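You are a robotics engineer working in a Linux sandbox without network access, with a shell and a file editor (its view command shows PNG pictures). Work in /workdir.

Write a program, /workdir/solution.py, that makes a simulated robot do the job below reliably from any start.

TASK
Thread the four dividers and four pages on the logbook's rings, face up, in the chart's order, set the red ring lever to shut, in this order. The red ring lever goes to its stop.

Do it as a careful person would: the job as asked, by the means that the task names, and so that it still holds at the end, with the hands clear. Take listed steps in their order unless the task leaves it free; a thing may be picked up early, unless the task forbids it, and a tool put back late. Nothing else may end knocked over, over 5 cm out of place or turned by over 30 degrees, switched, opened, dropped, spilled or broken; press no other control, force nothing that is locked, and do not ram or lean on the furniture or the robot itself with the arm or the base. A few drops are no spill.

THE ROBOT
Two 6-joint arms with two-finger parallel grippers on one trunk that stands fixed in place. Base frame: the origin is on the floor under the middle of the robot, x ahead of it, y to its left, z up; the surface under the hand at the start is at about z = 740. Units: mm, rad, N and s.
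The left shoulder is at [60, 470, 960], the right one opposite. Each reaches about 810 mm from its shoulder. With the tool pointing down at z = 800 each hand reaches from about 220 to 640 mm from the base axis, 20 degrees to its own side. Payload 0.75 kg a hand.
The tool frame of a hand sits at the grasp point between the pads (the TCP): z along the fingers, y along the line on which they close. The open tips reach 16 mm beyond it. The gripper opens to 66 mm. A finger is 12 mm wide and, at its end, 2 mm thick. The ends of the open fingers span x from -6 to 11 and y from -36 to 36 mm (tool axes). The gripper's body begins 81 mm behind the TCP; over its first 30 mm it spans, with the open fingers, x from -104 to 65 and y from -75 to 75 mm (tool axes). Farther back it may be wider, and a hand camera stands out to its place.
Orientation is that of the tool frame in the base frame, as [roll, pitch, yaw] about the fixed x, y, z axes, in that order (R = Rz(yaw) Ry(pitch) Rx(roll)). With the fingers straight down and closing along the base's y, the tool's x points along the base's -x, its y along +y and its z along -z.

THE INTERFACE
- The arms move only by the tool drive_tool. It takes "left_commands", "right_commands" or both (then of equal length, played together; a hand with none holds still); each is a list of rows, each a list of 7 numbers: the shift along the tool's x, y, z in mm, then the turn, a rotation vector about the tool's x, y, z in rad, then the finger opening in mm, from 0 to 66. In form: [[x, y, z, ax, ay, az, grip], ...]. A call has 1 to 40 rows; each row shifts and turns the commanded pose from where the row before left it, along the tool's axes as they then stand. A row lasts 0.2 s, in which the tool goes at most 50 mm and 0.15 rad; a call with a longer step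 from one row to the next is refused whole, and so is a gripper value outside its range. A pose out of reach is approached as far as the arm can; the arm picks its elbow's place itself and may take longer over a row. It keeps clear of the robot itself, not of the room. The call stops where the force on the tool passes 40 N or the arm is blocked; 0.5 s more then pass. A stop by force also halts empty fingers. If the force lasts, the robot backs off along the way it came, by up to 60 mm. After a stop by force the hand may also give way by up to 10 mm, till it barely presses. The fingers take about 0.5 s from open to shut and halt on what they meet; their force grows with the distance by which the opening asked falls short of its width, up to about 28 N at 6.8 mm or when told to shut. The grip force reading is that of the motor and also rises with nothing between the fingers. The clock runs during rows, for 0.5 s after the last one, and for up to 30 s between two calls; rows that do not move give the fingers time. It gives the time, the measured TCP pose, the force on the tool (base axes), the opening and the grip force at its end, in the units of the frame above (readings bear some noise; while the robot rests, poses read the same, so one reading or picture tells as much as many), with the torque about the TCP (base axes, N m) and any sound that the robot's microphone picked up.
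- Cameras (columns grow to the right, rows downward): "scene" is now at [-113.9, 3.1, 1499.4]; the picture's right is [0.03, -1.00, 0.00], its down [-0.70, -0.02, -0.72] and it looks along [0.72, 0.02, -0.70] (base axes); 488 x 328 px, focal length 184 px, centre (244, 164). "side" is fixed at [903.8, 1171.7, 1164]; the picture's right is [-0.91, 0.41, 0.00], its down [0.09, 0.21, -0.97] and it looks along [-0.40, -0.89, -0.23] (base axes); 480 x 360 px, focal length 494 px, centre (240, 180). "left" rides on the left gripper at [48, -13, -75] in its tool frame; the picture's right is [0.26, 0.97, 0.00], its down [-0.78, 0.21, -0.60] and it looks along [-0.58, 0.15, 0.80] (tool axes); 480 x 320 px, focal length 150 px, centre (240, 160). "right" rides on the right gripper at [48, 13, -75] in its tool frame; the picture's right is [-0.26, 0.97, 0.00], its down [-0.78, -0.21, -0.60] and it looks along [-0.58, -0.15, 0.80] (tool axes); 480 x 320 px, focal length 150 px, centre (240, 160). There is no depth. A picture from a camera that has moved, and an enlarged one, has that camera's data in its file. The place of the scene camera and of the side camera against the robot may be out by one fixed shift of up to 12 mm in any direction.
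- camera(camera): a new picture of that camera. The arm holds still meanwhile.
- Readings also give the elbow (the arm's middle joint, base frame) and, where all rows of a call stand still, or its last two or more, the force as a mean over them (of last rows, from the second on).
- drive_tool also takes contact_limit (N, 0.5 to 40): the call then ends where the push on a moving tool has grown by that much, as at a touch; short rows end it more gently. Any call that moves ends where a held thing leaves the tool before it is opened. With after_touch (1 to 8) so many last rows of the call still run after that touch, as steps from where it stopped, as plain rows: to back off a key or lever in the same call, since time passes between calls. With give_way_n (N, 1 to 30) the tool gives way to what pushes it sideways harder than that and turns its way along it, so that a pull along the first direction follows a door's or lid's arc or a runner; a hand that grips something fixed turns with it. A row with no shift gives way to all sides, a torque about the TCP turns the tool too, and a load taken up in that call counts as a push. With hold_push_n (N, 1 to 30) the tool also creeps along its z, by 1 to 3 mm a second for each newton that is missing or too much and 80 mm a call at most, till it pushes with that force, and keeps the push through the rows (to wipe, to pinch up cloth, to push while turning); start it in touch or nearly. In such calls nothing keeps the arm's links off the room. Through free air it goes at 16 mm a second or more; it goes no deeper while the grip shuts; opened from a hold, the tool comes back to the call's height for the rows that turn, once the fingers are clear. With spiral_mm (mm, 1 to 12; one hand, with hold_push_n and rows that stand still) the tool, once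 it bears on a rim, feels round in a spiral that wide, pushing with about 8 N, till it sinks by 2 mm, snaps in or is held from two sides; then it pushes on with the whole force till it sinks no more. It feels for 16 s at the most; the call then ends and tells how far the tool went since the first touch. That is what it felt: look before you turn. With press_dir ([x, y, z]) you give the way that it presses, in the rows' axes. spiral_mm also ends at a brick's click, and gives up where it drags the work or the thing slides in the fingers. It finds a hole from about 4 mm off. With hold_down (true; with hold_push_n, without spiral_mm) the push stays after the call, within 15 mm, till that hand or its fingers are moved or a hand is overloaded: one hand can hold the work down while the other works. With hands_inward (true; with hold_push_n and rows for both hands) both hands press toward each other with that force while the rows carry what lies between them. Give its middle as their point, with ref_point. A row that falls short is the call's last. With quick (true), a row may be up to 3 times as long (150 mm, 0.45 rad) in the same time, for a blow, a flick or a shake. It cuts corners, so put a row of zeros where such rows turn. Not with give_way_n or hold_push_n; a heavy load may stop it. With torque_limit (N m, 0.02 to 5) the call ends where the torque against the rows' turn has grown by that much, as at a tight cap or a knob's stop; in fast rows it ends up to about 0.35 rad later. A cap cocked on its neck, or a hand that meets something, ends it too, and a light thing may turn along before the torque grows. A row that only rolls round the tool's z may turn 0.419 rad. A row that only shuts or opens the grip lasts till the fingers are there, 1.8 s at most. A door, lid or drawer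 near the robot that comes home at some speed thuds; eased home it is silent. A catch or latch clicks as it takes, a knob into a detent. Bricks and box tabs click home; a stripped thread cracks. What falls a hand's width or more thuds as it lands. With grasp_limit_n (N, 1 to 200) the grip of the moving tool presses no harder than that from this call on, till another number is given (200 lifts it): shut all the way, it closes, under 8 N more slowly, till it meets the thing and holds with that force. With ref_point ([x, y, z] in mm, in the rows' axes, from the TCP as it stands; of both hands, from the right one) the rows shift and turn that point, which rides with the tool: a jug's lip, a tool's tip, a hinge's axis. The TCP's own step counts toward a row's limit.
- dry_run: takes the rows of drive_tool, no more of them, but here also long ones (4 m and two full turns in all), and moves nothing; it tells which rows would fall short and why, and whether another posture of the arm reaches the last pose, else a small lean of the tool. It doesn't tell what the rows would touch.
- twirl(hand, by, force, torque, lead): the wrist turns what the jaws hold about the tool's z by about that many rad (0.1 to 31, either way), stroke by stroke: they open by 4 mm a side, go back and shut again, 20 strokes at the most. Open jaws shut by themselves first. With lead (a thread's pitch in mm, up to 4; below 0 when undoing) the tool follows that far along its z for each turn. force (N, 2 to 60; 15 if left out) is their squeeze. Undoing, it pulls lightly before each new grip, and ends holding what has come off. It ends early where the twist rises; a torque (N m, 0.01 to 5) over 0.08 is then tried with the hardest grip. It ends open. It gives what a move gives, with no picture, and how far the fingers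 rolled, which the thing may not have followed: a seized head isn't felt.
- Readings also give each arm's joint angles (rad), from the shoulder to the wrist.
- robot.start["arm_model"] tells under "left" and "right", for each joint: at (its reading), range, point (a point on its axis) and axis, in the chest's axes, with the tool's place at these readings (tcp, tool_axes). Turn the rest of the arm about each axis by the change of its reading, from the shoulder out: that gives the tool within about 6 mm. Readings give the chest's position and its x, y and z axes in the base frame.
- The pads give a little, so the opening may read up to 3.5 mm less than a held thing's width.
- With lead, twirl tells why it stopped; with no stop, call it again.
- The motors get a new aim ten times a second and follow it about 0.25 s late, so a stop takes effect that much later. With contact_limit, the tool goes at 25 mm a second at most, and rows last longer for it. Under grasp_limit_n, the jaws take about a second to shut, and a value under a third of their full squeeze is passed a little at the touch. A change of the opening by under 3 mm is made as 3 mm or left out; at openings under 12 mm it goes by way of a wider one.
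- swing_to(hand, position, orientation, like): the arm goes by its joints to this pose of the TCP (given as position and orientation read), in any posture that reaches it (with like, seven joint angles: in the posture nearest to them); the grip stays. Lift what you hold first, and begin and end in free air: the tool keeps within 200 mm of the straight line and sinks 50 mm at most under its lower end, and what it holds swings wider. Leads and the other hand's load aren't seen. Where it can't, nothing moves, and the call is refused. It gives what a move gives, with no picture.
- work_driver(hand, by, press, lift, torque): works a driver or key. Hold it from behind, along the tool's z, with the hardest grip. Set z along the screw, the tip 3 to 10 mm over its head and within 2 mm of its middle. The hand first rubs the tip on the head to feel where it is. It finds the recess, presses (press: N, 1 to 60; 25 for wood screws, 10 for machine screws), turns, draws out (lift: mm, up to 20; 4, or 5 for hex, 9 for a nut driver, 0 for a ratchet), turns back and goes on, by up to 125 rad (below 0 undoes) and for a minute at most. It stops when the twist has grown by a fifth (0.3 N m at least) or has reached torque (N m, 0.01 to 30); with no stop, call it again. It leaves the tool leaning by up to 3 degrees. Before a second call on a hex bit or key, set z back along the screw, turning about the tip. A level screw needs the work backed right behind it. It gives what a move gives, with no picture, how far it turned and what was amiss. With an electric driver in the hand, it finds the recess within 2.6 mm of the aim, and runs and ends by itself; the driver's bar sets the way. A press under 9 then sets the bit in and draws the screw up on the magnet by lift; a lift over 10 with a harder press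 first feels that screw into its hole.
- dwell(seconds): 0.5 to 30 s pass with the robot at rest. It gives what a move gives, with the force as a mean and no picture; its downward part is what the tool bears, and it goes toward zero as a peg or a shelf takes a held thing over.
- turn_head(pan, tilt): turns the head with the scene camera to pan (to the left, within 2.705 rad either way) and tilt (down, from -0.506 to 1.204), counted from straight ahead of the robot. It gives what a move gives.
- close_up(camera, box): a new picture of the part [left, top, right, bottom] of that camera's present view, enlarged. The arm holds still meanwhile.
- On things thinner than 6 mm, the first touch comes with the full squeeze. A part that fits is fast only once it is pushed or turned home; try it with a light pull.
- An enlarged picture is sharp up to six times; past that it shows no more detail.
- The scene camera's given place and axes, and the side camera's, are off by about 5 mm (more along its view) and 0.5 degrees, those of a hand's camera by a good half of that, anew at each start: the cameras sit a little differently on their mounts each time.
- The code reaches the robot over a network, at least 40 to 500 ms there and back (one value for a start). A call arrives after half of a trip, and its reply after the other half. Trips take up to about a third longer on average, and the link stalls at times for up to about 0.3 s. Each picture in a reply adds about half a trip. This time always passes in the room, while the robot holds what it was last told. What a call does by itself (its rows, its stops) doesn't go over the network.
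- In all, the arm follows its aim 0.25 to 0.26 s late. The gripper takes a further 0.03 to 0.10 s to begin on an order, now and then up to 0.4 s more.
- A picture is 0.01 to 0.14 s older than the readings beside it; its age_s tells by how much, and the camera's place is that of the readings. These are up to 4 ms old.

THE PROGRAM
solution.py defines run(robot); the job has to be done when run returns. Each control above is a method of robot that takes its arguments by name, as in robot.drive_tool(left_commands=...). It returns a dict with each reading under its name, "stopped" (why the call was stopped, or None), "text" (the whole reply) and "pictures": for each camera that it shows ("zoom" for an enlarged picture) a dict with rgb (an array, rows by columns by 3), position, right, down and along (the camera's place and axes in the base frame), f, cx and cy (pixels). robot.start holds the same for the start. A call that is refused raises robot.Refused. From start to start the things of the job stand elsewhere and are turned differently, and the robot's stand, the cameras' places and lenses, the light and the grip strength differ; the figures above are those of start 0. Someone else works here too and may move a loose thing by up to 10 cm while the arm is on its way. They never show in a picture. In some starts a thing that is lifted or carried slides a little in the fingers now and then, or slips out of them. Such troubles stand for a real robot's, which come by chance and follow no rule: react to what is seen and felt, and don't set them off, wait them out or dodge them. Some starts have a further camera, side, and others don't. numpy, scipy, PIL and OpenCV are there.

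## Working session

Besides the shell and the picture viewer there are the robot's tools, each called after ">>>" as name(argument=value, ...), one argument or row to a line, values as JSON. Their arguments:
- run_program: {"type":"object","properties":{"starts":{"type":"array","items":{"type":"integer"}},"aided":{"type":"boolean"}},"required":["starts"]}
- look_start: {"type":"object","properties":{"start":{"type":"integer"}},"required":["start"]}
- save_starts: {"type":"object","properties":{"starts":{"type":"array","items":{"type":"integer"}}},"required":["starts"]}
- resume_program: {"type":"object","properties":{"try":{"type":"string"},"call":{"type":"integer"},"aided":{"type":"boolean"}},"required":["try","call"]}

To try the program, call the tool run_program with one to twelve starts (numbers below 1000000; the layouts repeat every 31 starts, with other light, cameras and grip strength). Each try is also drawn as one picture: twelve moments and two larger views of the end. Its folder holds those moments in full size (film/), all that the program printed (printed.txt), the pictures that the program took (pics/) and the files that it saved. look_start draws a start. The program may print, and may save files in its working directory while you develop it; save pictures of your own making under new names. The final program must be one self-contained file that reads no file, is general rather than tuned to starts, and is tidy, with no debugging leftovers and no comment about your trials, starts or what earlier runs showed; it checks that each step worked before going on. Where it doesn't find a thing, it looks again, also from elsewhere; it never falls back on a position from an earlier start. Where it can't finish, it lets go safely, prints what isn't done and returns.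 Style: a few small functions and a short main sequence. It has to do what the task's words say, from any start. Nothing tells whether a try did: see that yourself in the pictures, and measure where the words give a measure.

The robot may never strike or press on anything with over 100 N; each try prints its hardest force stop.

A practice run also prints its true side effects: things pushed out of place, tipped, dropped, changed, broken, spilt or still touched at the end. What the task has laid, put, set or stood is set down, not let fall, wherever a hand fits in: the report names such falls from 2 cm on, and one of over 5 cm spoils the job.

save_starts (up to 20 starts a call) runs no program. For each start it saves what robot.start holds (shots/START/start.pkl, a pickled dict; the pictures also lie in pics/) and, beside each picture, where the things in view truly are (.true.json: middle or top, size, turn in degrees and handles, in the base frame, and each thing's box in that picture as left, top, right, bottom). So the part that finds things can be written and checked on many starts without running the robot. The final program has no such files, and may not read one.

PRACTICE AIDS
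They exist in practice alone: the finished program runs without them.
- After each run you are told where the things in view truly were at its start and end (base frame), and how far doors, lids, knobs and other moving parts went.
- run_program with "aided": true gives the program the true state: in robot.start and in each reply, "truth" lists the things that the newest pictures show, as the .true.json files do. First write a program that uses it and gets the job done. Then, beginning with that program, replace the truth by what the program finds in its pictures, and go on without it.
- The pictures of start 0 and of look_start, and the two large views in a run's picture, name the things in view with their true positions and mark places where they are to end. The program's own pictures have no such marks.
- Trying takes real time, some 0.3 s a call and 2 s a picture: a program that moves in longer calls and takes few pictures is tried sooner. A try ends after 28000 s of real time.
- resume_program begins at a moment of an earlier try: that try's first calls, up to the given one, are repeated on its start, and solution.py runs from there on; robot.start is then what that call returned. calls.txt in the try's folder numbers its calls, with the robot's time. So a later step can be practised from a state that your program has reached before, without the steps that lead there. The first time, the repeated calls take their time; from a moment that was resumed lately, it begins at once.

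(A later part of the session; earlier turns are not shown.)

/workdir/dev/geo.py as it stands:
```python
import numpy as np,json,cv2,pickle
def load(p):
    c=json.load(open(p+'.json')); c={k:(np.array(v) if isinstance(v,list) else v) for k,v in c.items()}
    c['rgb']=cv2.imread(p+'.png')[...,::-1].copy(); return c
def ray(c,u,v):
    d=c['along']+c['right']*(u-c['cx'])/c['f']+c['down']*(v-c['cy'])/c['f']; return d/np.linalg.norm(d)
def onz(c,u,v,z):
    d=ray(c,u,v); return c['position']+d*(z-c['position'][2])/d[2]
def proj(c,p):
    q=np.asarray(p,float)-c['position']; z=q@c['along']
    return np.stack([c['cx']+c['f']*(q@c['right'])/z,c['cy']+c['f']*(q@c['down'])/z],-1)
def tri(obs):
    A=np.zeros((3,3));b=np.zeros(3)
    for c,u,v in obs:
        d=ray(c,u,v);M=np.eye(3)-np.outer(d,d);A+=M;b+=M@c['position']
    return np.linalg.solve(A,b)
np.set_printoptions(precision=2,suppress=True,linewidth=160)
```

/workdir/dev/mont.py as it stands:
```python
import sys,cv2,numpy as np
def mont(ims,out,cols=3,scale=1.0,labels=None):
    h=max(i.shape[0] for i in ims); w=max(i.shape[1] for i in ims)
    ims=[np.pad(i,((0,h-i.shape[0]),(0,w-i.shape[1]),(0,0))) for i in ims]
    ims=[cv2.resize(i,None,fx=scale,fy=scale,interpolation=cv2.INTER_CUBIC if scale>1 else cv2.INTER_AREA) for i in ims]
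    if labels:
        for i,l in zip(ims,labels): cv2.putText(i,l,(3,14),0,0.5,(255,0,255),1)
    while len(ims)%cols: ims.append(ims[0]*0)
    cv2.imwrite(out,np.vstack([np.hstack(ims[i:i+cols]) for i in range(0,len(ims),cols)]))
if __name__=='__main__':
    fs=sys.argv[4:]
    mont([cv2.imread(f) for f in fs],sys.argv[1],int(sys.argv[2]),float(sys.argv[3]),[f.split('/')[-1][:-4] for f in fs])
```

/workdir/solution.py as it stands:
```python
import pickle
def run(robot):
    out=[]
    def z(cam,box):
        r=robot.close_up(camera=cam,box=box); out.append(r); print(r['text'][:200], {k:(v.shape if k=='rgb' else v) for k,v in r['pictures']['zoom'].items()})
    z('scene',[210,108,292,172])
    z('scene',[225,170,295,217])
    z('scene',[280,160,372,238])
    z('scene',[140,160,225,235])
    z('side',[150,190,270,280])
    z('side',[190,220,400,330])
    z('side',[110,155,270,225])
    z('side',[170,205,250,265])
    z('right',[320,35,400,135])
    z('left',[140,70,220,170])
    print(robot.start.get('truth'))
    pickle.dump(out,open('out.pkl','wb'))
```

View /tmp/a.png

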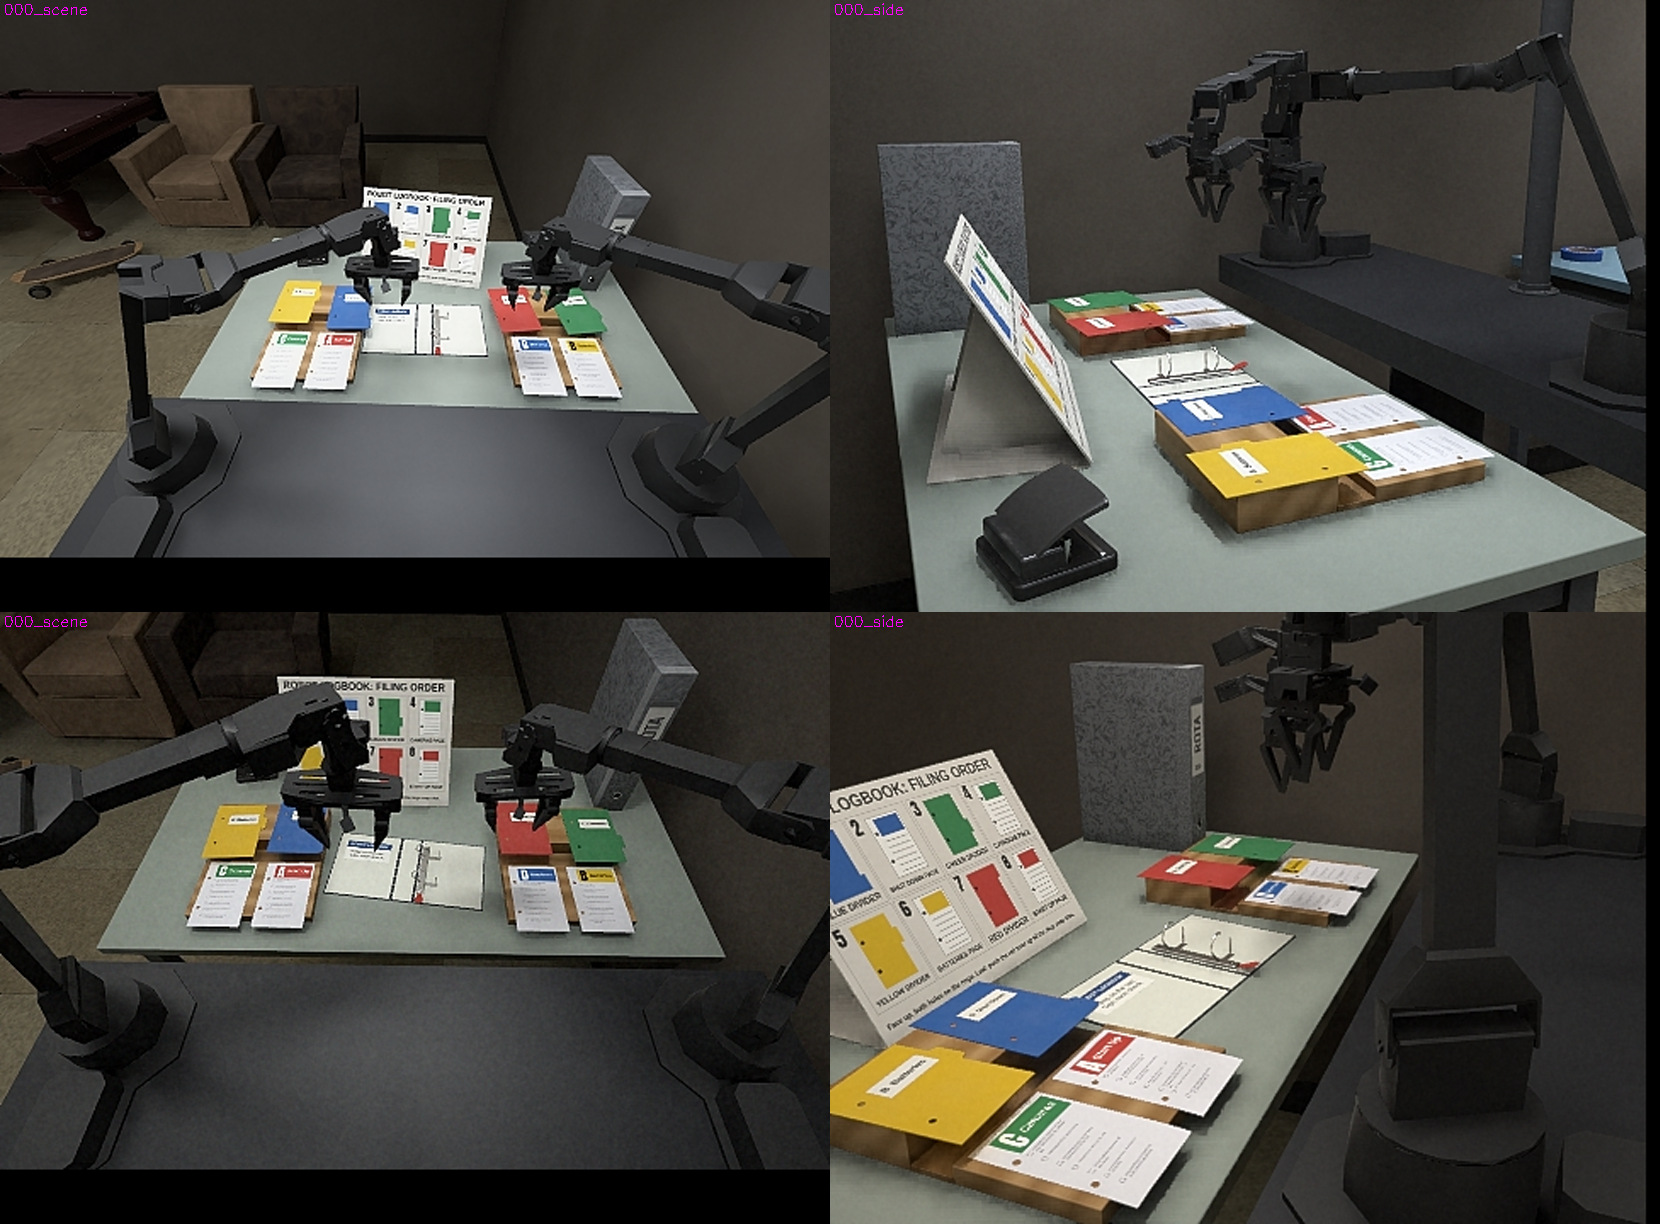

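```bash
cd /workdir; cat > dev/lib0.py <<'E'
import pickle, time
import numpy as np, cv2
from scipy.spatial.transform import Rotation as Rot
from scipy.optimize import least_squares
np.set_printoptions(precision=2,suppress=True,linewidth=160)
def rotv(v): return Rot.from_rotvec(v).as_matrix()
def logr(R): return Rot.from_matrix(R).as_rotvec()
def fk(m,q):
    R=np.eye(3);t=np.zeros(3);pts=[];axs=[]
    for p,a,q0,qi in zip(m['point'],m['axis'],m['at'],q):
        p=np.array(p);a=np.array(a)
        pts.append(R@p+t+[0,0,960]);axs.append(R@a)
        J=rotv(a*(qi-q0)); t=t+R@(p-J@p); R=R@J
    return R@np.array(m['tcp'])+t+[0,0,960], R@np.array(m['tool_axes']).T, np.array(pts), np.array(axs)
def ik(m,p,R,q):
    q=np.array(q,float);lo,hi=np.array(m['range']).T
    for i in range(60):
        t,Q,pts,ax=fk(m,q)
        e=np.r_[p-t,200*logr(R@Q.T)]
        if np.linalg.norm(e)<.05: break
        J=np.vstack([np.cross(ax,t-pts).T,200*ax.T])
        d=np.linalg.solve(J.T@J+25*np.eye(7),J.T@e)
        q=np.clip(q+d*min(1,.4/np.abs(d).max()),lo,hi)
    return q,np.linalg.norm(e)
def side_R(yaw,pitch,up):
    "tool z heading yaw, pitched down; y points up (up=1) or down (up=-1)"
    yaw,pitch=np.radians([yaw,pitch])
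    z=np.array([np.cos(yaw)*np.cos(pitch),np.sin(yaw)*np.cos(pitch),-np.sin(pitch)])
    y=up*np.array([np.cos(yaw)*np.sin(pitch),np.sin(yaw)*np.sin(pitch),np.cos(pitch)])
    return np.column_stack([np.cross(y,z),y,z])
def proj(c,p):
    q=np.asarray(p,float)-c['position']; z=q@c['along']
    return np.stack([c['cx']+c['f']*(q@c['right'])/z,c['cy']+c['f']*(q@c['down'])/z],-1)
class Rig:
    def __init__(s,robot):
        s.r=robot; s.st=dict(robot.start); s.model=robot.start.get('arm_model'); s.grip={h:min(66,max(0,robot.start[h+'_width'])) for h in('left','right')}; s.log=[]
        s.cams=dict(robot.start['pictures'])
    def call(s,name,**k):
        t=time.time()
        r=getattr(s.r,name)(**k); s.st.update({a:b for a,b in r.items()})
        s.log.append((name,k,r,dict((a,b) for a,b in s.st.items() if a!='pictures'),time.time()-t))
        for a,b in r['pictures'].items(): s.cams[a]=b
        if r['stopped']: print('STOPPED',len(s.log),r['stopped'])
        return r
    def pose(s,h): return np.array(s.st[h+'_position']),Rot.from_euler('xyz',s.st[h+'_orientation']).as_matrix()
    def q(s,h): return np.array(s.st[h+'_joint angles'])
    def rows(s,h,ways,speed=35,turn=.13,grip=None):
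        p0,R0=s.pose(h); rows=[]
        if grip is not None: s.grip[h]=grip
        for p,R in ways:
            w=logr(R0.T@R); n=int(max(1,np.ceil(np.linalg.norm(p-p0)/speed),np.ceil(np.linalg.norm(w)/turn)))
            for i in range(n):
                rows.append([*map(float,(R0@rotv(w*i/n)).T@(p-p0)/n),*map(float,w/n),float(s.grip[h])])
            p0,R0=np.array(p,float),R
        return rows
    def go(s,h,p,R,speed=35,turn=.13,grip=None,it=1,tol=1,**k):
        p=np.array(p,float)
        for i in range(it):
            rows=s.rows(h,[(p,R)],speed,turn,grip)
            for j in range(0,len(rows),40): r=s.call('drive_tool',**{h+'_commands':rows[j:j+40]},**k)
            a,B=s.pose(h); e=a-p; w=np.degrees(logr(B@R.T))
            print(len(s.log),h,'go',p,'err',e,w,'F',s.st[h+'_force'],'w',s.st[h+'_width'],'q',s.q(h))
            if np.linalg.norm(e)<tol and np.linalg.norm(w)<tol: break
        return r
    def jaw(s,h,w,**k):
        s.grip[h]=w; r=s.call('drive_tool',**{h+'_commands':[[0,0,0,0,0,0,w]]*2},**k); print(len(s.log),'jaw',h,w,s.st[h+'_width'],s.st[h+'_gripper_force']); return r
    def swing(s,h,p,R,like=None):
        k={} if like is None else dict(like=[float(a) for a in like])
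        r=s.call('swing_to',hand=h,position=[float(a) for a in p],orientation=[float(a) for a in Rot.from_matrix(R).as_euler('xyz')],**k)
        a,B=s.pose(h);print(len(s.log),h,'swing',p,'err',a-p,np.degrees(logr(B@R.T)),'q',s.q(h))
    def shot(s,cam): return s.call('camera',camera=cam)['pictures'][cam]
    def zoom(s,cam,p,k):
        c=s.cams[cam]; u,v=proj(c,p); H,W=c['rgb'].shape[:2]; w,h=W/k/2,H/k/2
        u=np.clip(u,w,W-w);v=np.clip(v,h,H-h)
        return s.call('close_up',camera=cam,box=[float(u-w),float(v-h),float(u+w),float(v+h)])['pictures']['zoom']
    def truth(s,n): return [t for t in s.st['truth'] if t['name']==n][0]
def run(robot):
    g=Rig(robot)
    try: exp(g)
    finally: pickle.dump(g.log,open('log.pkl','wb'))
E
cat > /tmp/t.py <<'E'
import sys; sys.path.insert(0,'dev')
from lib0 import *
st=pickle.load(open('shots/0/start.pkl','rb')); M=st['arm_model']
for h in M:
    p,R,pts,ax=fk(M[h],np.zeros(7)); print(h,p,'\n',R,'\n',pts,'\n',ax)
def allik(h,p,R):
    out=[]
    for q3 in(-1.5,0,1.5):
      for q4 in(-1,1):
        for q5 in(-2,0,2):
            q,e=ik(M[h],np.array(p,float),R,[.3,0,0,1.8,q3,q4,q5])
            if e<1 and not any(np.abs(q-o).max()<.1 for o in out): out.append(q)
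    return out
for p in ([305,-305,770],[305,-440,770],[255,-355,770],[255,-490,770],[305,-540,770],[490,-310,795],[490,-470,795],[450,-130,830],[400,-250,830]):
  for yaw in (60,90):
    for up in (1,):
        print(p,yaw,up,allik('right',p,side_R(yaw,35,up)))
E
python3 /tmp/t.py
```

```text
left [ 119.65  469.99 1759.78] 
 [[ 1.  0. -0.]
 [-0.  1. -0.]
 [ 0.  0.  1.]] 
 [[  60.    470.    912.  ]
 [  60.    470.    960.  ]
 [  60.    470.    960.  ]
 [ 119.56  469.93 1260.05]
 [ 119.59  469.99 1459.98]
 [ 119.66  470.   1560.06]
 [ 119.66  469.99 1664.77]] 
 [[ 0.  0. -1.]
 [-0.  1.  0.]
 [ 0.  0.  0.]
 [-0.  1. -0.]
 [-0.  0. -1.]
 [-0.  1.  0.]
 [-0.  0. -1.]]
right [ 119.3  -469.98 1759.79] 
 [[ 1. -0. -0.]
 [ 0.  1. -0.]
 [ 0.  0.  1.]] 
 [[  60.   -470.    911.9 ]
 [  60.   -470.    960.  ]
 [  60.   -470.    960.  ]
 [ 119.49 -470.   1259.96]
 [ 119.41 -469.99 1460.02]
 [ 119.39 -469.99 1559.98]
 [ 119.41 -469.99 1664.79]] 
 [[ 0.  0.  1.]
 [-0.  1.  0.]
 [ 0.  0.  0.]
 [-0.  1.  0.]
 [-0. -0.  1.]
 [-0.  1.  0.]
 [-0. -0.  1.]]
[305, -305, 770] 60 1 [array([ 0.14,  0.57,  0.  ,  2.73, -0.83, -1.06,  1.43]), array([ 0.14,  0.57,  0.  ,  2.73,  2.31,  1.06, -1.71])]
[305, -305, 770] 90 1 [array([ 0.01,  0.56,  0.  ,  2.46, -1.65, -0.96,  1.71]), array([ 0.01,  0.56,  0.  ,  2.46,  1.49,  0.96, -1.43])]
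[305, -440, 770] 60 1 [array([-0.6 ,  0.55,  0.  ,  2.62, -1.63, -0.96,  1.53]), array([-0.6 ,  0.55,  0.  ,  2.62,  1.52,  0.96, -1.61])]
[305, -440, 770] 90 1 [array([-0.5 ,  0.58,  0.  ,  2.34, -2.18, -1.07,  1.79]), array([-0.5 ,  0.58,  0.  ,  2.34,  0.96,  1.07, -1.36])]
[255, -355, 770] 60 1 [array([-0.23,  0.65,  0.  ,  2.88, -1.07, -1.11,  1.16]), array([-0.23,  0.65,  0.  ,  2.88,  2.07,  1.11, -1.98])]
[255, -355, 770] 90 1 [array([-0.24,  0.55,  0.  ,  2.61, -1.8 , -0.95,  1.54]), array([-0.24,  0.55,  0.  ,  2.61,  1.34,  0.95, -1.6 ])]
[255, -490, 770] 60 1 [array([-0.96,  0.55,  0.  ,  2.63, -1.99, -0.95,  1.53]), array([-0.96,  0.55,  0.  ,  2.63,  1.16,  0.95, -1.61])]
[255, -490, 770] 90 1 [array([-0.76,  0.57,  0.  ,  2.38, -2.41, -1.09,  1.72]), array([-0.76,  0.57,  0.  ,  2.38,  0.74,  1.09, -1.42])]
[305, -540, 770] 60 1 [array([-0.91,  0.57,  0.  ,  2.39, -2.07, -1.04,  1.77]), array([-0.91,  0.57,  0.  ,  2.39,  1.07,  1.04, -1.37])]
[305, -540, 770] 90 1 [array([-0.76,  0.65,  0.  ,  2.12, -2.46, -1.24,  1.86]), array([-0.76,  0.65,  0.  ,  2.12,  0.68,  1.24, -1.29])]
[490, -310, 795] 60 1 [array([ 0.05,  0.58,  0.  ,  2.1 , -1.37, -0.78,  2.13]), array([ 0.05,  0.58,  0.  ,  2.1 ,  1.77,  0.78, -1.01])]
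[490, -310, 795] 90 1 [array([-0.01,  0.73,  0.  ,  1.75, -1.99, -1.11,  2.34]), array([-0.01,  0.73,  0.  ,  1.75,  1.15,  1.11, -0.8 ])]
[490, -470, 795] 60 1 [array([-0.39,  0.63,  0.  ,  1.98, -1.81, -0.99,  2.22]), array([-0.39,  0.63,  0.  ,  1.98,  1.34,  0.99, -0.93])]
[490, -470, 795] 90 1 [array([-0.36,  0.79,  0.  ,  1.6 , -2.24, -1.35,  2.28]), array([-0.36,  0.79,  0.  ,  1.6 ,  0.9 ,  1.35, -0.86])]
[450, -130, 830] 60 1 [array([ 0.57,  0.51,  0.  ,  2.04, -0.93, -0.49,  2.15]), array([ 0.57,  0.51,  0.  ,  2.04,  2.21,  0.49, -0.99])]
[450, -130, 830] 90 1 [array([ 0.42,  0.63,  0.  ,  1.77, -1.75, -0.86,  2.51]), array([ 0.42,  0.64,  0.  ,  1.77,  1.39,  0.86, -0.63])]
[400, -250, 830] 60 1 [array([ 0.29,  0.34,  0.  ,  2.41, -1.03, -0.71,  1.98]), array([ 0.29,  0.34,  0.  ,  2.41,  2.11,  0.71, -1.17])]
[400, -250, 830] 90 1 [array([ 0.16,  0.47,  0.  ,  2.13, -1.8 , -0.98,  2.24]), array([ 0.16,  0.47,  0.  ,  2.13,  1.35,  0.98, -0.9 ])]
```

```bash
cd /workdir; cat > dev/e1.py <<'E'
def exp(g):
    c=np.array(g.truth('shut down page')['own_corners'][1])
    R=side_R(75,38,1); tip=c+[12,14,0]; p=tip-16*R[:,2]
    g.call('turn_head',pan=-0.3,tilt=0.95); g.shot('scene')
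    g.jaw('right',24)
    print(g.log[-1][2]['text'],list(g.log[-1][2]['pictures']))
    q,e=ik(g.model['right'],p+[0,0,120],R,[0,.5,0,2.5,-1.2,-1,1.5])
    g.swing('right',p+[0,0,120],R,q)
    g.go('right',p+[0,0,80],R,it=4)
    g.shot('right'); g.zoom('scene',tip+[0,0,60],4); g.zoom('side',tip+[0,0,60],3)
    for ax in range(3):
        for d in [1]*6+[-1]*8:
            p0,R0=g.pose('right'); v=np.zeros(3); v[ax]=d
            g.call('drive_tool',right_commands=[[*map(float,R0.T@v),0,0,0,24]])
            p1,R1=g.pose('right'); print(v,p1-p0,np.degrees(logr(R1@R0.T)),g.q('right').tolist(),g.st['right_force'])
    for i in range(3):
        p0,R0=g.pose('right');g.call('drive_tool',right_commands=[[0,0,0,0,0,0,24]]);print('zero',g.pose('right')[0]-p0)
    p0,R0=g.pose('right');g.call('dwell',seconds=3);print('dwell',g.pose('right')[0]-p0)
    g.go('right',p+[-8,-30,25],R,it=4)
    g.shot('right'); g.zoom('scene',tip+[0,0,10],6); g.zoom('side',tip+[0,-30,30],4)
    print([(l[0],round(l[4],1)) for l in g.log])
E
cat dev/lib0.py dev/e1.py > solution.py
```

```text
(no output)
```

>>> run_program(
  starts=[1],
  aided=true,
)

```text
start 1: the program ran to its end; ended at 57 s after 63 calls; force stops 0; side effects: none; picture: runs/004_start1/film.png
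truly, at the start (base frame, mm): blue divider middle [564.0, 289.0, 786.0], turned -91.0 degrees; shut down page middle [380.0, -254.0, 762.0], its own corners [[294.0, -204.0, 761.0], [294.0, -312.0, 762.0], [465.0, -312.0, 762.0], [465.0, -204.0, 762.0]], 100% lying open; green divider middle [547.0, -414.0, 786.0], turned -90.0 degrees; cameras page middle [380.0, 436.0, 762.0], its own corners [[295.0, 486.0, 761.0], [295.0, 378.0, 761.0], [466.0, 378.0, 762.0], [466.0, 486.0, 762.0]], 100% lying open; yellow divider middle [547.0, 438.0, 786.0], turned -87.0 degrees; batteries page middle [380.0, -388.0, 762.0], its own corners [[294.0, -338.0, 761.0], [294.0, -446.0, 761.0], [465.0, -446.0, 762.0], [465.0, -338.0, 762.0]], 100% lying open; red divider middle [568.0, -250.0, 786.0], turned -90.0 degrees; start up page middle [380.0, 302.0, 762.0], its own corners [[295.0, 352.0, 761.0], [295.0, 244.0, 761.0], [466.0, 244.0, 762.0], [466.0, 352.0, 762.0]], 100% lying open; logbook binder middle [458.0, -73.0, 756.0], turned -97.0 degrees; red ring lever middle [380.0, 1.0, 751.0], turned to 45.0 degrees (shut 0.0, open 45.0); logbook ring bow middle [467.0, 4.0, 774.0], turned to 45.0 degrees (shut 0.0, open 45.0); logbook spine middle [470.0, 30.0, 741.0], turned to -0.0 degrees (shut 90.0, open 0.0); logbook front cover middle [482.0, 131.0, 741.0], turned to -0.0 degrees (shut 90.0, open 0.0)
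truly, at the end (base frame, mm): blue divider middle [564.0, 289.0, 786.0], turned -91.0 degrees; shut down page middle [380.0, -254.0, 762.0], its own corners [[294.0, -204.0, 761.0], [294.0, -312.0, 762.0], [465.0, -312.0, 762.0], [465.0, -204.0, 762.0]], 100% lying open; green divider middle [547.0, -414.0, 786.0], turned -90.0 degrees; cameras page middle [380.0, 436.0, 762.0], its own corners [[295.0, 486.0, 761.0], [295.0, 378.0, 761.0], [466.0, 378.0, 762.0], [466.0, 486.0, 762.0]], 100% lying open; yellow divider middle [547.0, 438.0, 786.0], turned -87.0 degrees; batteries page middle [380.0, -388.0, 762.0], its own corners [[294.0, -338.0, 761.0], [294.0, -446.0, 761.0], [465.0, -446.0, 762.0], [465.0, -338.0, 762.0]], 100% lying open; red divider middle [568.0, -250.0, 786.0], turned -90.0 degrees; start up page middle [380.0, 302.0, 762.0], its own corners [[295.0, 352.0, 761.0], [295.0, 244.0, 761.0], [466.0, 244.0, 762.0], [466.0, 352.0, 762.0]], 100% lying open; logbook binder middle [458.0, -73.0, 756.0], turned -97.0 degrees; red ring lever middle [380.0, 1.0, 751.0], turned to 45.0 degrees (shut 0.0, open 45.0); logbook ring bow middle [467.0, 4.0, 774.0], turned to 45.0 degrees (shut 0.0, open 45.0); logbook spine middle [470.0, 30.0, 741.0], turned to -0.0 degrees (shut 90.0, open 0.0); logbook front cover middle [482.0, 131.0, 741.0], turned to -0.0 degrees (shut 90.0, open 0.0)
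truly, parts that move: red ring lever turns from 0 (shut) to 45 (open) degrees: 45 at the start, 45 to 45 on the way, 45 at the end; logbook ring bow turns from 0 (shut) to 45 (open) degrees: 45 at the start, 45 to 45 on the way, 45 at the end; logbook spine turns from 90 (shut) to 0 (open) degrees: -0 at the start, -0 to -0 on the way, -0 at the end; logbook front cover turns from 90 (shut) to 0 (open) degrees: -0 at the start, -0 to -0 on the way, -0 at the end
0.05 -0.17  0.06] [0.023, 0.089, 0.0, 2.665, -1.628, -0.855, 2.103] [0.0, 0.7, -0.9]
[ 0.  0. -1.] [ 0.9 -0.2  0.5] [-0.02 -0.53  0.11] [0.023, 0.087, 0.0, 2.665, -1.621, -0.855, 2.091] [0.6, 1.8, 1.4]
[ 0.  0. -1.] [ 0.7  0.1 -0.2] [ 0.15 -0.34 -0.12] [0.023, 0.089, 0.0, 2.665, -1.614, -0.855, 2.08] [-0.1, 0.6, 2.7]
[ 0.  0. -1.] [ 0.4  0.2 -0.8] [0. 0. 0.] [0.023, 0.094, 0.0, 2.665, -1.609, -0.855, 2.073] [-2.2, -0.6, 2.9]
[ 0.  0. -1.] [ 0.   0.  -0.1] [0.03 0.11 0.  ] [0.023, 0.096, 0.0, 2.665, -1.609, -0.855, 2.073] [-1.5, -0.4, 2.1]
[ 0.  0. -1.] [ 0.2 -0.1 -1.2] [-0.03 -0.11 -0.  ] [0.023, 0.103, 0.0, 2.665, -1.602, -0.855, 2.063] [-0.9, 0.4, 2.6]
zero [ 0.   0.  -0.3]
zero [ 0.   0.  -0.1]
zero [0. 0. 0.]
dwell [-0.1  0.  -0.1]
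58 right go [ 294.74 -340.18  796.85] err [0.06 1.08 0.65] [-0.25  0.18  0.18] F [-0.7, 0.4, 2.6] w 23.8 q [-0.11  0.36  0.    2.67 -1.51 -0.89  1.72]
59 right go [ 294.74 -340.18  796.85] err [ 0.76 -0.62 -0.55] [ 0.12 -0.45  0.01] F [1.9, 0.8, 2.7] w 23.8 q [-0.12  0.38  0.    2.67 -1.5  -0.9   1.69]
60 right go [ 294.74 -340.18  796.85] err [ 0.26  0.08 -0.65] [ 0.35  0.2  -0.28] F [1.1, -0.6, 0.4] w 23.8 q [-0.12  0.38  0.    2.67 -1.5  -0.9   1.7 ]
[('turn_head', 0.6), ('camera', 0.6), ('drive_tool', 0.8), ('swing_to', 2.1), ('drive_tool', 0.4), ('drive_tool', 0.7), ('drive_tool', 0.5), ('drive_tool', 0.6), ('camera', 0.5), ('close_up', 0.5), ('close_up', 0.5), ('drive_tool', 0.4), ('drive_tool', 0.5), ('drive_tool', 0.5), ('drive_tool', 0.6), ('drive_tool', 0.4), ('drive_tool', 0.5), ('drive_tool', 0.5), ('drive_tool', 0.4), ('drive_tool', 0.5), ('drive_tool', 0.6), ('drive_tool', 0.5), ('drive_tool', 0.6), ('drive_tool', 0.6), ('drive_tool', 0.5), ('drive_tool', 0.6), ('drive_tool', 0.7), ('drive_tool', 0.5), ('drive_tool', 0.5), ('drive_tool', 0.5), ('drive_tool', 0.6), ('drive_tool', 0.6), ('drive_tool', 0.6), ('drive_tool', 0.4), ('drive_tool', 0.5), ('drive_tool', 0.5), ('drive_tool', 0.6), ('drive_tool', 0.6), ('drive_tool', 0.6), ('drive_tool', 0.5), ('drive_tool', 0.6), ('drive_tool', 0.5), ('drive_tool', 0.5), ('drive_tool', 0.6), ('drive_tool', 0.7), ('drive_tool', 0.5), ('drive_tool', 0.5), ('drive_tool', 0.5), ('drive_tool', 0.5), ('drive_tool', 0.5), ('drive_tool', 0.9), ('drive_tool', 0.6), ('drive_tool', 0.6), ('drive_tool', 0.5), ('drive_tool', 0.5), ('drive_tool', 0.6), ('dwell', 2.5), ('drive_tool', 1.0), ('drive_tool', 0.7), ('drive_tool', 0.9), ('camera', 0.5), ('close_up', 0.7), ('close_up', 0.4)]
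```

```bash
cd /workdir; d=$(ls -d runs/* | tail -1); cat $d/printed.txt; ls $d/pics
```

```text
3 jaw right 24 23.8 0.0
time: 2.8
left_position: [270.6, 104.5, 1061.1]
left_orientation: [3.131, -0.007, 3.14]
left_force: [-1.7, 1.3, -1.3]
left_mean force: [-0.91, 1.58, -1.06]
left_ft_torque: [-0.04, -0.04, -0.01]
left_width: 66.1
left_gripper_force: 0.0
left_joint angles: [1.047, 0.225, 0.0, 1.274, 0.002, 1.655, 1.045]
left_elbow: [122.1, 361.8, 1238.9]
right_position: [381.5, -170.5, 983.3]
right_orientation: [-3.136, -0.009, -3.14]
right_force: [-1.9, -1.7, -1.5]
right_mean force: [-1.36, -1.09, -1.0]
right_ft_torque: [0.09, -0.15, 0.01]
right_width: 23.8
right_gripper_force: 0.0
right_joint angles: [0.749, 0.298, 0.0, 1.428, 0.003, 1.428, 0.745]
right_elbow: [166.0, -371.0, 1229.0]
right joints allow a turn about the tool's z of: [2.269, -3.665]
chest position: [0.1, 0.2, 959.9]
chest axes: [[1.0, 0.0, 0.0], [0.0, 1.0, 0.0], [0.0, 0.0, 1.0]]
head pan, tilt: [-0.298, 0.949] []
4 right swing [ 302.74 -310.18  891.85] err [ 0.26 -0.12 -6.25] [-0.23  0.89  0.02] q [ 0.04 -0.06  0.    2.63 -1.76 -0.87  2.33]
5 right go [ 302.74 -310.18  851.85] err [0.76 1.18 8.85] [ 0.21 -0.77  0.47] F [0.9, -0.3, 2.8] w 23.8 q [ 0.04  0.06  0.    2.65 -1.62 -0.86  2.1 ]
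6 right go [ 302.74 -310.18  851.85] err [ 0.06  0.08 -1.25] [-0.06 -0.22  0.01] F [1.1, 0.5, 1.2] w 23.8 q [ 0.04  0.1   0.    2.66 -1.58 -0.85  2.06]
7 right go [ 302.74 -310.18  851.85] err [-0.04 -0.02 -1.95] [ 0.05 -0.25 -0.22] F [0.6, 0.5, 2.0] w 23.8 q [ 0.04  0.11  0.    2.66 -1.57 -0.85  2.05]
8 right go [ 302.74 -310.18  851.85] err [-2.74 -0.92 -3.15] [-0.21  0.77 -0.1 ] F [-0.2, 1.0, -0.6] w 23.8 q [ 0.04  0.11  0.    2.66 -1.59 -0.85  2.07]
[1. 0. 0.] [-0.4 -0.3 -0.2] [-0.04  0.31  0.  ] [0.035, 0.108, 0.0, 2.66, -1.602, -0.852, 2.079] [-2.4, 1.1, -0.6]
[1. 0. 0.] [1.3 0.  0.2] [ 0.1  -0.09 -0.  ] [0.035, 0.108, 0.0, 2.656, -1.602, -0.852, 2.08] [-2.6, 0.8, 0.6]
[1. 0. 0.] [0.3 0.  0.1] [-0.03 -0.11  0.  ] [0.035, 0.108, 0.0, 2.656, -1.602, -0.852, 2.08] [-2.6, 0.3, 0.7]
[1. 0. 0.] [0.5 0.1 0.3] [-0.    0.   -0.11] [0.035, 0.108, 0.0, 2.655, -1.602, -0.852, 2.08] [-3.2, 0.9, 1.4]
[1. 0. 0.] [ 1.8 -0.2  0.7] [ 0.05 -0.25  0.11] [0.035, 0.108, 0.0, 2.649, -1.606, -0.852, 2.084] [-2.9, -0.6, 2.1]
[1. 0. 0.] [ 1.4 -0.1  0.5] [-0.11  0.03  0.  ] [0.033, 0.108, 0.0, 2.644, -1.609, -0.852, 2.087] [-4.0, 0.4, 1.4]
[-1.  0.  0.] [ 0.2 -0.1  0.1] [0. 0. 0.] [0.033, 0.108, 0.0, 2.644, -1.609, -0.852, 2.087] [-1.8, 0.3, 1.7]
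[-1.  0.  0.] [0. 0. 0.] [ 0.11 -0.03 -0.12] [0.033, 0.108, 0.0, 2.644, -1.609, -0.852, 2.087] [-0.3, -0.6, 1.6]
[-1.  0.  0.] [0.1 0.  0. ] [0. 0. 0.] [0.031, 0.108, 0.0, 2.644, -1.609, -0.852, 2.087] [1.7, 0.2, -0.5]
[-1.  0.  0.] [-1.8 -0.2 -0.7] [-0.05  0.25  0.  ] [0.031, 0.108, 0.0, 2.648, -1.609, -0.852, 2.087] [2.5, 0.0, -1.4]
[-1.  0.  0.] [-0.2  0.  -0.1] [0. 0. 0.] [0.031, 0.108, 0.0, 2.649, -1.609, -0.852, 2.087] [2.8, 0.4, -1.7]
[-1.  0.  0.] [-0.6  0.  -0.1] [0. 0. 0.] [0.031, 0.108, 0.0, 2.651, -1.606, -0.852, 2.084] [2.7, 0.6, -0.6]
[-1.  0.  0.] [-0.6 -0.1 -0.1] [ 0.14  0.08 -0.17] [0.031, 0.108, 0.0, 2.655, -1.602, -0.852, 2.082] [2.1, -0.2, -0.8]
[-1.  0.  0.] [-1.1 -0.1 -0.6] [0. 0. 0.] [0.031, 0.108, 0.0, 2.658, -1.599, -0.852, 2.077] [2.5, -0.6, -0.8]
[0. 1. 0.] [-0.6  1.2  0.3] [ 0.11 -0.03 -0.  ] [0.037, 0.108, 0.0, 2.66, -1.592, -0.852, 2.073] [2.4, -0.7, -0.2]
[0. 1. 0.] [-0.5  1.  -0.1] [0.02 0.06 0.06] [0.04, 0.108, 0.0, 2.662, -1.588, -0.852, 2.073] [2.2, -0.6, -0.2]
[0. 1. 0.] [-0.4  1.5  0.3] [ 0.06 -0.02  0.11] [0.047, 0.106, 0.0, 2.662, -1.583, -0.852, 2.073] [2.0, -1.0, -0.3]
[0. 1. 0.] [-0.3  0.5 -0.1] [ 0.03  0.11 -0.  ] [0.049, 0.106, 0.0, 2.663, -1.581, -0.85, 2.073] [2.0, -0.9, -0.6]
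[0. 1. 0.] [-0.2  1.3 -0.1] [-0.    0.   -0.06] [0.056, 0.106, 0.0, 2.663, -1.574, -0.848, 2.073] [2.6, -0.9, -2.0]
[0. 1. 0.] [-0.3  1.  -0.2] [ 0.   -0.    0.06] [0.061, 0.106, 0.0, 2.663, -1.571, -0.846, 2.073] [0.3, -1.0, -0.5]
[ 0. -1.  0.] [-0.1  0.  -0.1] [-0.11  0.03  0.  ] [0.061, 0.106, 0.0, 2.663, -1.571, -0.846, 2.073] [1.5, 0.7, -0.8]
[ 0. -1.  0.] [ 0.1 -1.2 -0.2] [-0.06  0.02 -0.11] [0.056, 0.106, 0.0, 2.663, -1.574, -0.846, 2.073] [1.7, 1.4, -0.1]
[ 0. -1.  0.] [-0.3 -1.3 -0.6] [-0.14 -0.08  0.23] [0.051, 0.106, 0.0, 2.663, -1.583, -0.846, 2.073] [1.8, 0.3, -2.5]
[ 0. -1.  0.] [ 0.1 -0.5  0.2] [ 0.    0.   -0.11] [0.049, 0.106, 0.0, 2.665, -1.583, -0.846, 2.073] [0.5, 0.3, -1.3]
[ 0. -1.  0.] [ 0.2 -1.3 -0.2] [-0.11  0.03  0.  ] [0.044, 0.106, 0.0, 2.665, -1.59, -0.846, 2.073] [2.2, 0.4, -1.4]
[ 0. -1.  0.] [-0.2 -1.8 -0.1] [-0.11  0.03  0.  ] [0.035, 0.106, 0.0, 2.665, -1.599, -0.848, 2.075] [0.1, 0.9, -2.0]
[ 0. -1.  0.] [ 0.1 -0.7 -0.1] [0. 0. 0.] [0.031, 0.106, 0.0, 2.665, -1.602, -0.85, 2.075] [1.1, 0.9, -3.1]
[ 0. -1.  0.] [-0.2 -1.1 -0.1] [0. 0. 0.] [0.026, 0.106, 0.0, 2.665, -1.606, -0.852, 2.075] [1.4, 2.1, -1.8]
[0. 0. 1.] [-0.1  0.   0.1] [0. 0. 0.] [0.026, 0.106, 0.0, 2.665, -1.607, -0.852, 2.075] [0.8, 1.2, -2.0]
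[0. 0. 1.] [-0.6  0.2 -0.2] [ 0.12  0.21 -0.  ] [0.026, 0.106, 0.0, 2.665, -1.611, -0.853, 2.08] [1.8, 0.3, -3.4]
[0. 0. 1.] [-0.2 -0.3  1. ] [-0.07  0.2   0.06] [0.026, 0.101, 0.0, 2.665, -1.618, -0.853, 2.091] [1.9, 1.3, -4.1]
[0. 0. 1.] [-0.7 -0.3  0.3] [ 0.03  0.11 -0.06] [0.024, 0.098, 0.0, 2.665, -1.623, -0.853, 2.096] [2.3, 1.9, -3.6]
[0. 0. 1.] [0.  0.  0.1] [-0.    0.    0.11] [0.024, 0.098, 0.0, 2.665, -1.625, -0.853, 2.098] [1.7, 0.5, -4.2]
[0. 0. 1.] [0.4 0.3 1.9] [ 0.   -0.   -0.23] [0.024, 0.089, 0.0, 2.665, -1.628, -0.855, 2.108] [2.4, 0.7, -4.0]
[ 0.  0. -1.] [-0.3 -0.2 -0.1] [-0.    0.    0.11] [0.023, 0.089, 0.0, 2.665, -1.632, -0.855, 2.108] [2.3, 1.3, -4.8]
[ 0.  0. -1.] [0.5 0.  0.3] [ 0.03 -0.13 -0.06] [0.023, 0.089, 0.0, 2.665, -1.628, -0.855, 2.107] [1.7, -0.3, -2.3]
[ 0.  0. -1.] [ 0.2 -0.2  0.1] [-0.05 -0.17  0.06] [0.023, 0.089, 0.0, 2.665, -1.628, -0.855, 2.103] [0.0, 0.7, -0.9]
[ 0.  0. -1.] [ 0.9 -0.2  0.5] [-0.02 -0.53  0.11] [0.023, 0.087, 0.0, 2.665, -1.621, -0.855, 2.091] [0.6, 1.8, 1.4]
[ 0.  0. -1.] [ 0.7  0.1 -0.2] [ 0.15 -0.34 -0.12] [0.023, 0.089, 0.0, 2.665, -1.614, -0.855, 2.08] [-0.1, 0.6, 2.7]
[ 0.  0. -1.] [ 0.4  0.2 -0.8] [0. 0. 0.] [0.023, 0.094, 0.0, 2.665, -1.609, -0.855, 2.073] [-2.2, -0.6, 2.9]
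[ 0.  0. -1.] [ 0.   0.  -0.1] [0.03 0.11 0.  ] [0.023, 0.096, 0.0, 2.665, -1.609, -0.855, 2.073] [-1.5, -0.4, 2.1]
[ 0.  0. -1.] [ 0.2 -0.1 -1.2] [-0.03 -0.11 -0.  ] [0.023, 0.103, 0.0, 2.665, -1.602, -0.855, 2.063] [-0.9, 0.4, 2.6]
zero [ 0.   0.  -0.3]
zero [ 0.   0.  -0.1]
zero [0. 0. 0.]
dwell [-0.1  0.  -0.1]
58 right go [ 294.74 -340.18  796.85] err [0.06 1.08 0.65] [-0.25  0.18  0.18] F [-0.7, 0.4, 2.6] w 23.8 q [-0.11  0.36  0.    2.67 -1.51 -0.89  1.72]
59 right go [ 294.74 -340.18  796.85] err [ 0.76 -0.62 -0.55] [ 0.12 -0.45  0.01] F [1.9, 0.8, 2.7] w 23.8 q [-0.12  0.38  0.    2.67 -1.5  -0.9   1.69]
60 right go [ 294.74 -340.18  796.85] err [ 0.26  0.08 -0.65] [ 0.35  0.2  -0.28] F [1.1, -0.6, 0.4] w 23.8 q [-0.12  0.38  0.    2.67 -1.5  -0.9   1.7 ]
[('turn_head', 0.6), ('camera', 0.6), ('drive_tool', 0.8), ('swing_to', 2.1), ('drive_tool', 0.4), ('drive_tool', 0.7), ('drive_tool', 0.5), ('drive_tool', 0.6), ('camera', 0.5), ('close_up', 0.5), ('close_up', 0.5), ('drive_tool', 0.4), ('drive_tool', 0.5), ('drive_tool', 0.5), ('drive_tool', 0.6), ('drive_tool', 0.4), ('drive_tool', 0.5), ('drive_tool', 0.5), ('drive_tool', 0.4), ('drive_tool', 0.5), ('drive_tool', 0.6), ('drive_tool', 0.5), ('drive_tool', 0.6), ('drive_tool', 0.6), ('drive_tool', 0.5), ('drive_tool', 0.6), ('drive_tool', 0.7), ('drive_tool', 0.5), ('drive_tool', 0.5), ('drive_tool', 0.5), ('drive_tool', 0.6), ('drive_tool', 0.6), ('drive_tool', 0.6), ('drive_tool', 0.4), ('drive_tool', 0.5), ('drive_tool', 0.5), ('drive_tool', 0.6), ('drive_tool', 0.6), ('drive_tool', 0.6), ('drive_tool', 0.5), ('drive_tool', 0.6), ('drive_tool', 0.5), ('drive_tool', 0.5), ('drive_tool', 0.6), ('drive_tool', 0.7), ('drive_tool', 0.5), ('drive_tool', 0.5), ('drive_tool', 0.5), ('drive_tool', 0.5), ('drive_tool',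 0.5), ('drive_tool', 0.9), ('drive_tool', 0.6), ('drive_tool', 0.6), ('drive_tool', 0.5), ('drive_tool', 0.5), ('drive_tool', 0.6), ('dwell', 2.5), ('drive_tool', 1.0), ('drive_tool', 0.7), ('drive_tool', 0.9), ('camera', 0.5), ('close_up', 0.7), ('close_up', 0.4)]
000_left.json
000_left.png
000_right.json
000_right.png
000_scene.json
000_scene.png
000_side.json
000_side.png
002_scene.json
002_scene.png
010_right.json
010_right.png
011_zoom.json
011_zoom.png
012_zoom.json
012_zoom.png
071_right.json
071_right.png
072_zoom.json
072_zoom.png
073_zoom.json
073_zoom.png
```

```bash
cd /workdir; d=$(ls -d runs/* | tail -1); python3 dev/mont.py /tmp/a.png 3 1.3 $d/pics/01[0-2]*.png $d/pics/07*.png
```

```text
(no output)
```

View /tmp/a.png

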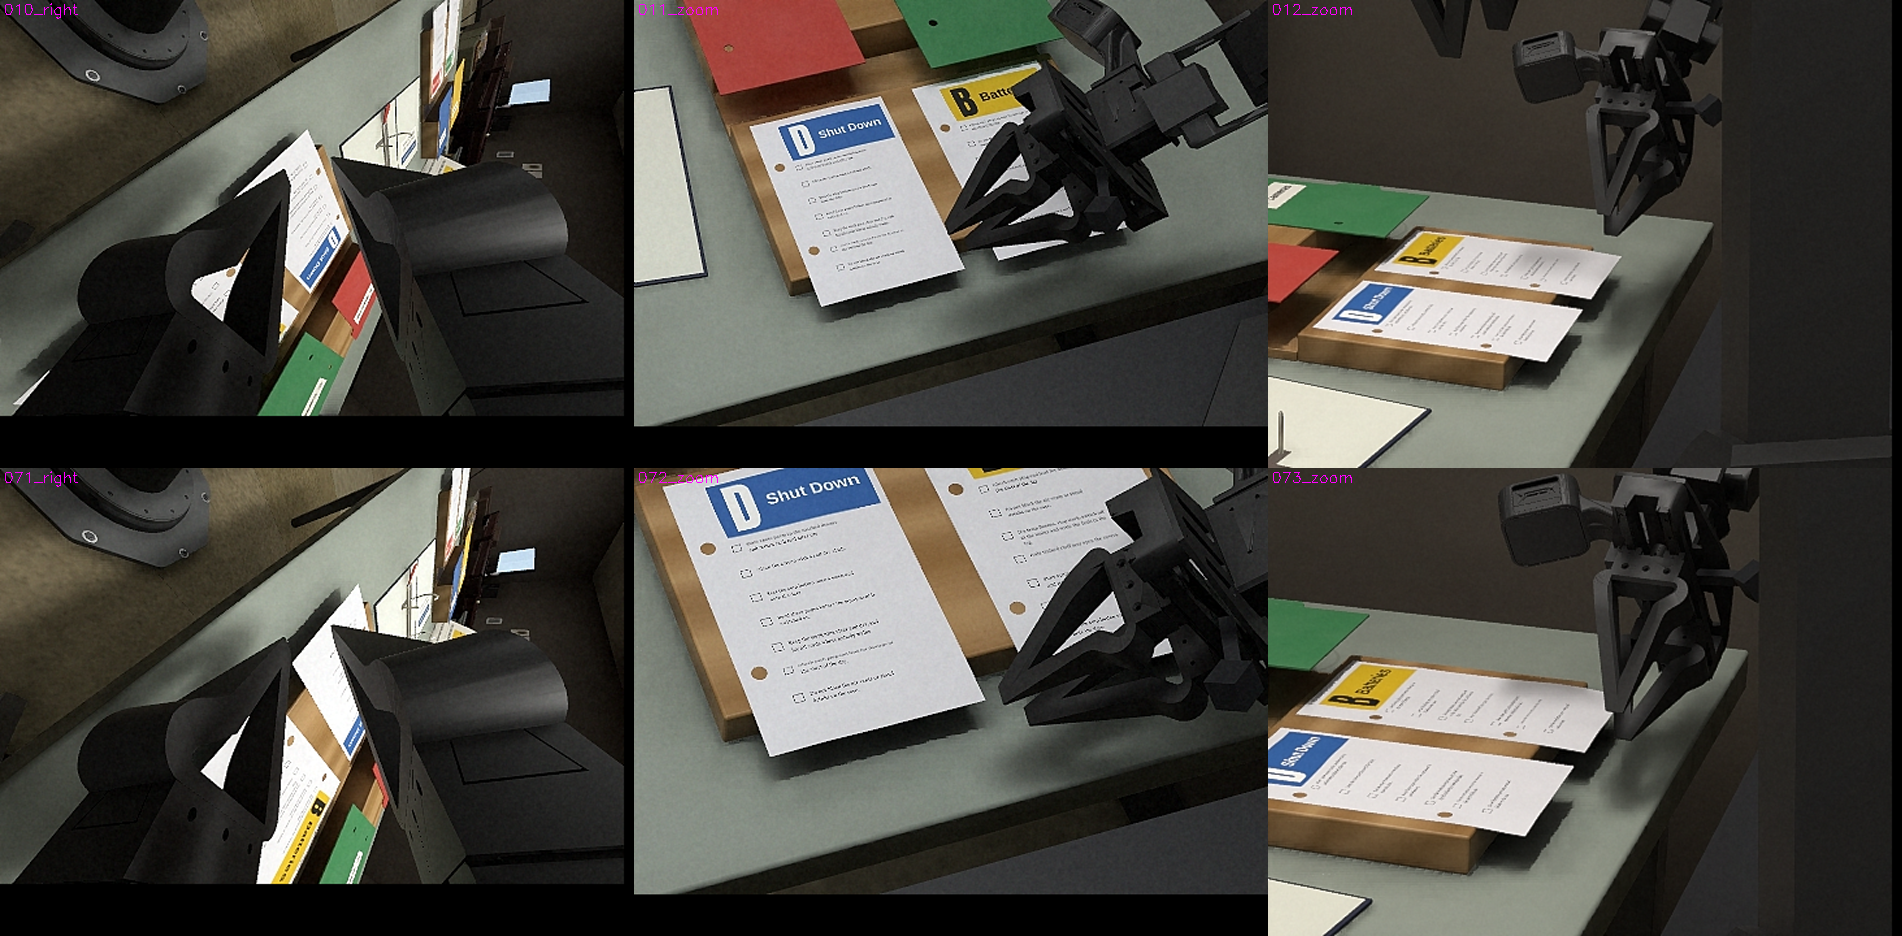

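```bash
cd /workdir; cat > dev/ov.py <<'E'
import sys; sys.path.insert(0,'dev')
from geo import *
from mont import mont
def outlines(truth):
    L=[]
    for t in truth:
        if 'own_corners' in t: L.append(np.array(t['own_corners']))
        elif 'divider' in t['name'] or 'binder' in t['name']:
            a=np.radians(t['yaw']);ex=np.array([np.cos(a),np.sin(a),0]);ey=np.array([-ex[1],ex[0],0]);c=np.array(t['centre'])
            if 'binder' in t['name']: c[2]=742.5
            L.append(np.array([c+ex*t['size'][0]/2*i+ey*t['size'][1]/2*j for i,j in((1,1),(1,-1),(-1,-1),(-1,1))]))
    return L
def draw(c,L,k=2,gam=.6):
    im=cv2.resize((255*(c['rgb'][...,::-1]/255.)**gam).astype(np.uint8),None,fx=k,fy=k,interpolation=cv2.INTER_CUBIC)
    for P in L:
        if ((P-c['position'])@c['along']).min()<5: continue
        cv2.polylines(im,[np.round(proj(c,P)*k*16-8).astype(np.int32)],True,(255,0,255),1,cv2.LINE_AA,4)
    return im
if __name__=='__main__':
    log=pickle.load(open(sys.argv[1]+'/log.pkl','rb'))
    ims=[];lab=[]
    for i in map(int,sys.argv[4:]):
        l=log[i-1]; c=list(l[2]['pictures'].values())[0]; ims.append(draw(c,outlines(l[3]['truth']),float(sys.argv[3])));lab.append(str(i))
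    mont(ims,'/tmp/a.png',int(sys.argv[2]),1,lab)
E
python3 dev/ov.py runs/004_start1 2 2 9 61 62 63
```

```text
(no output)
```

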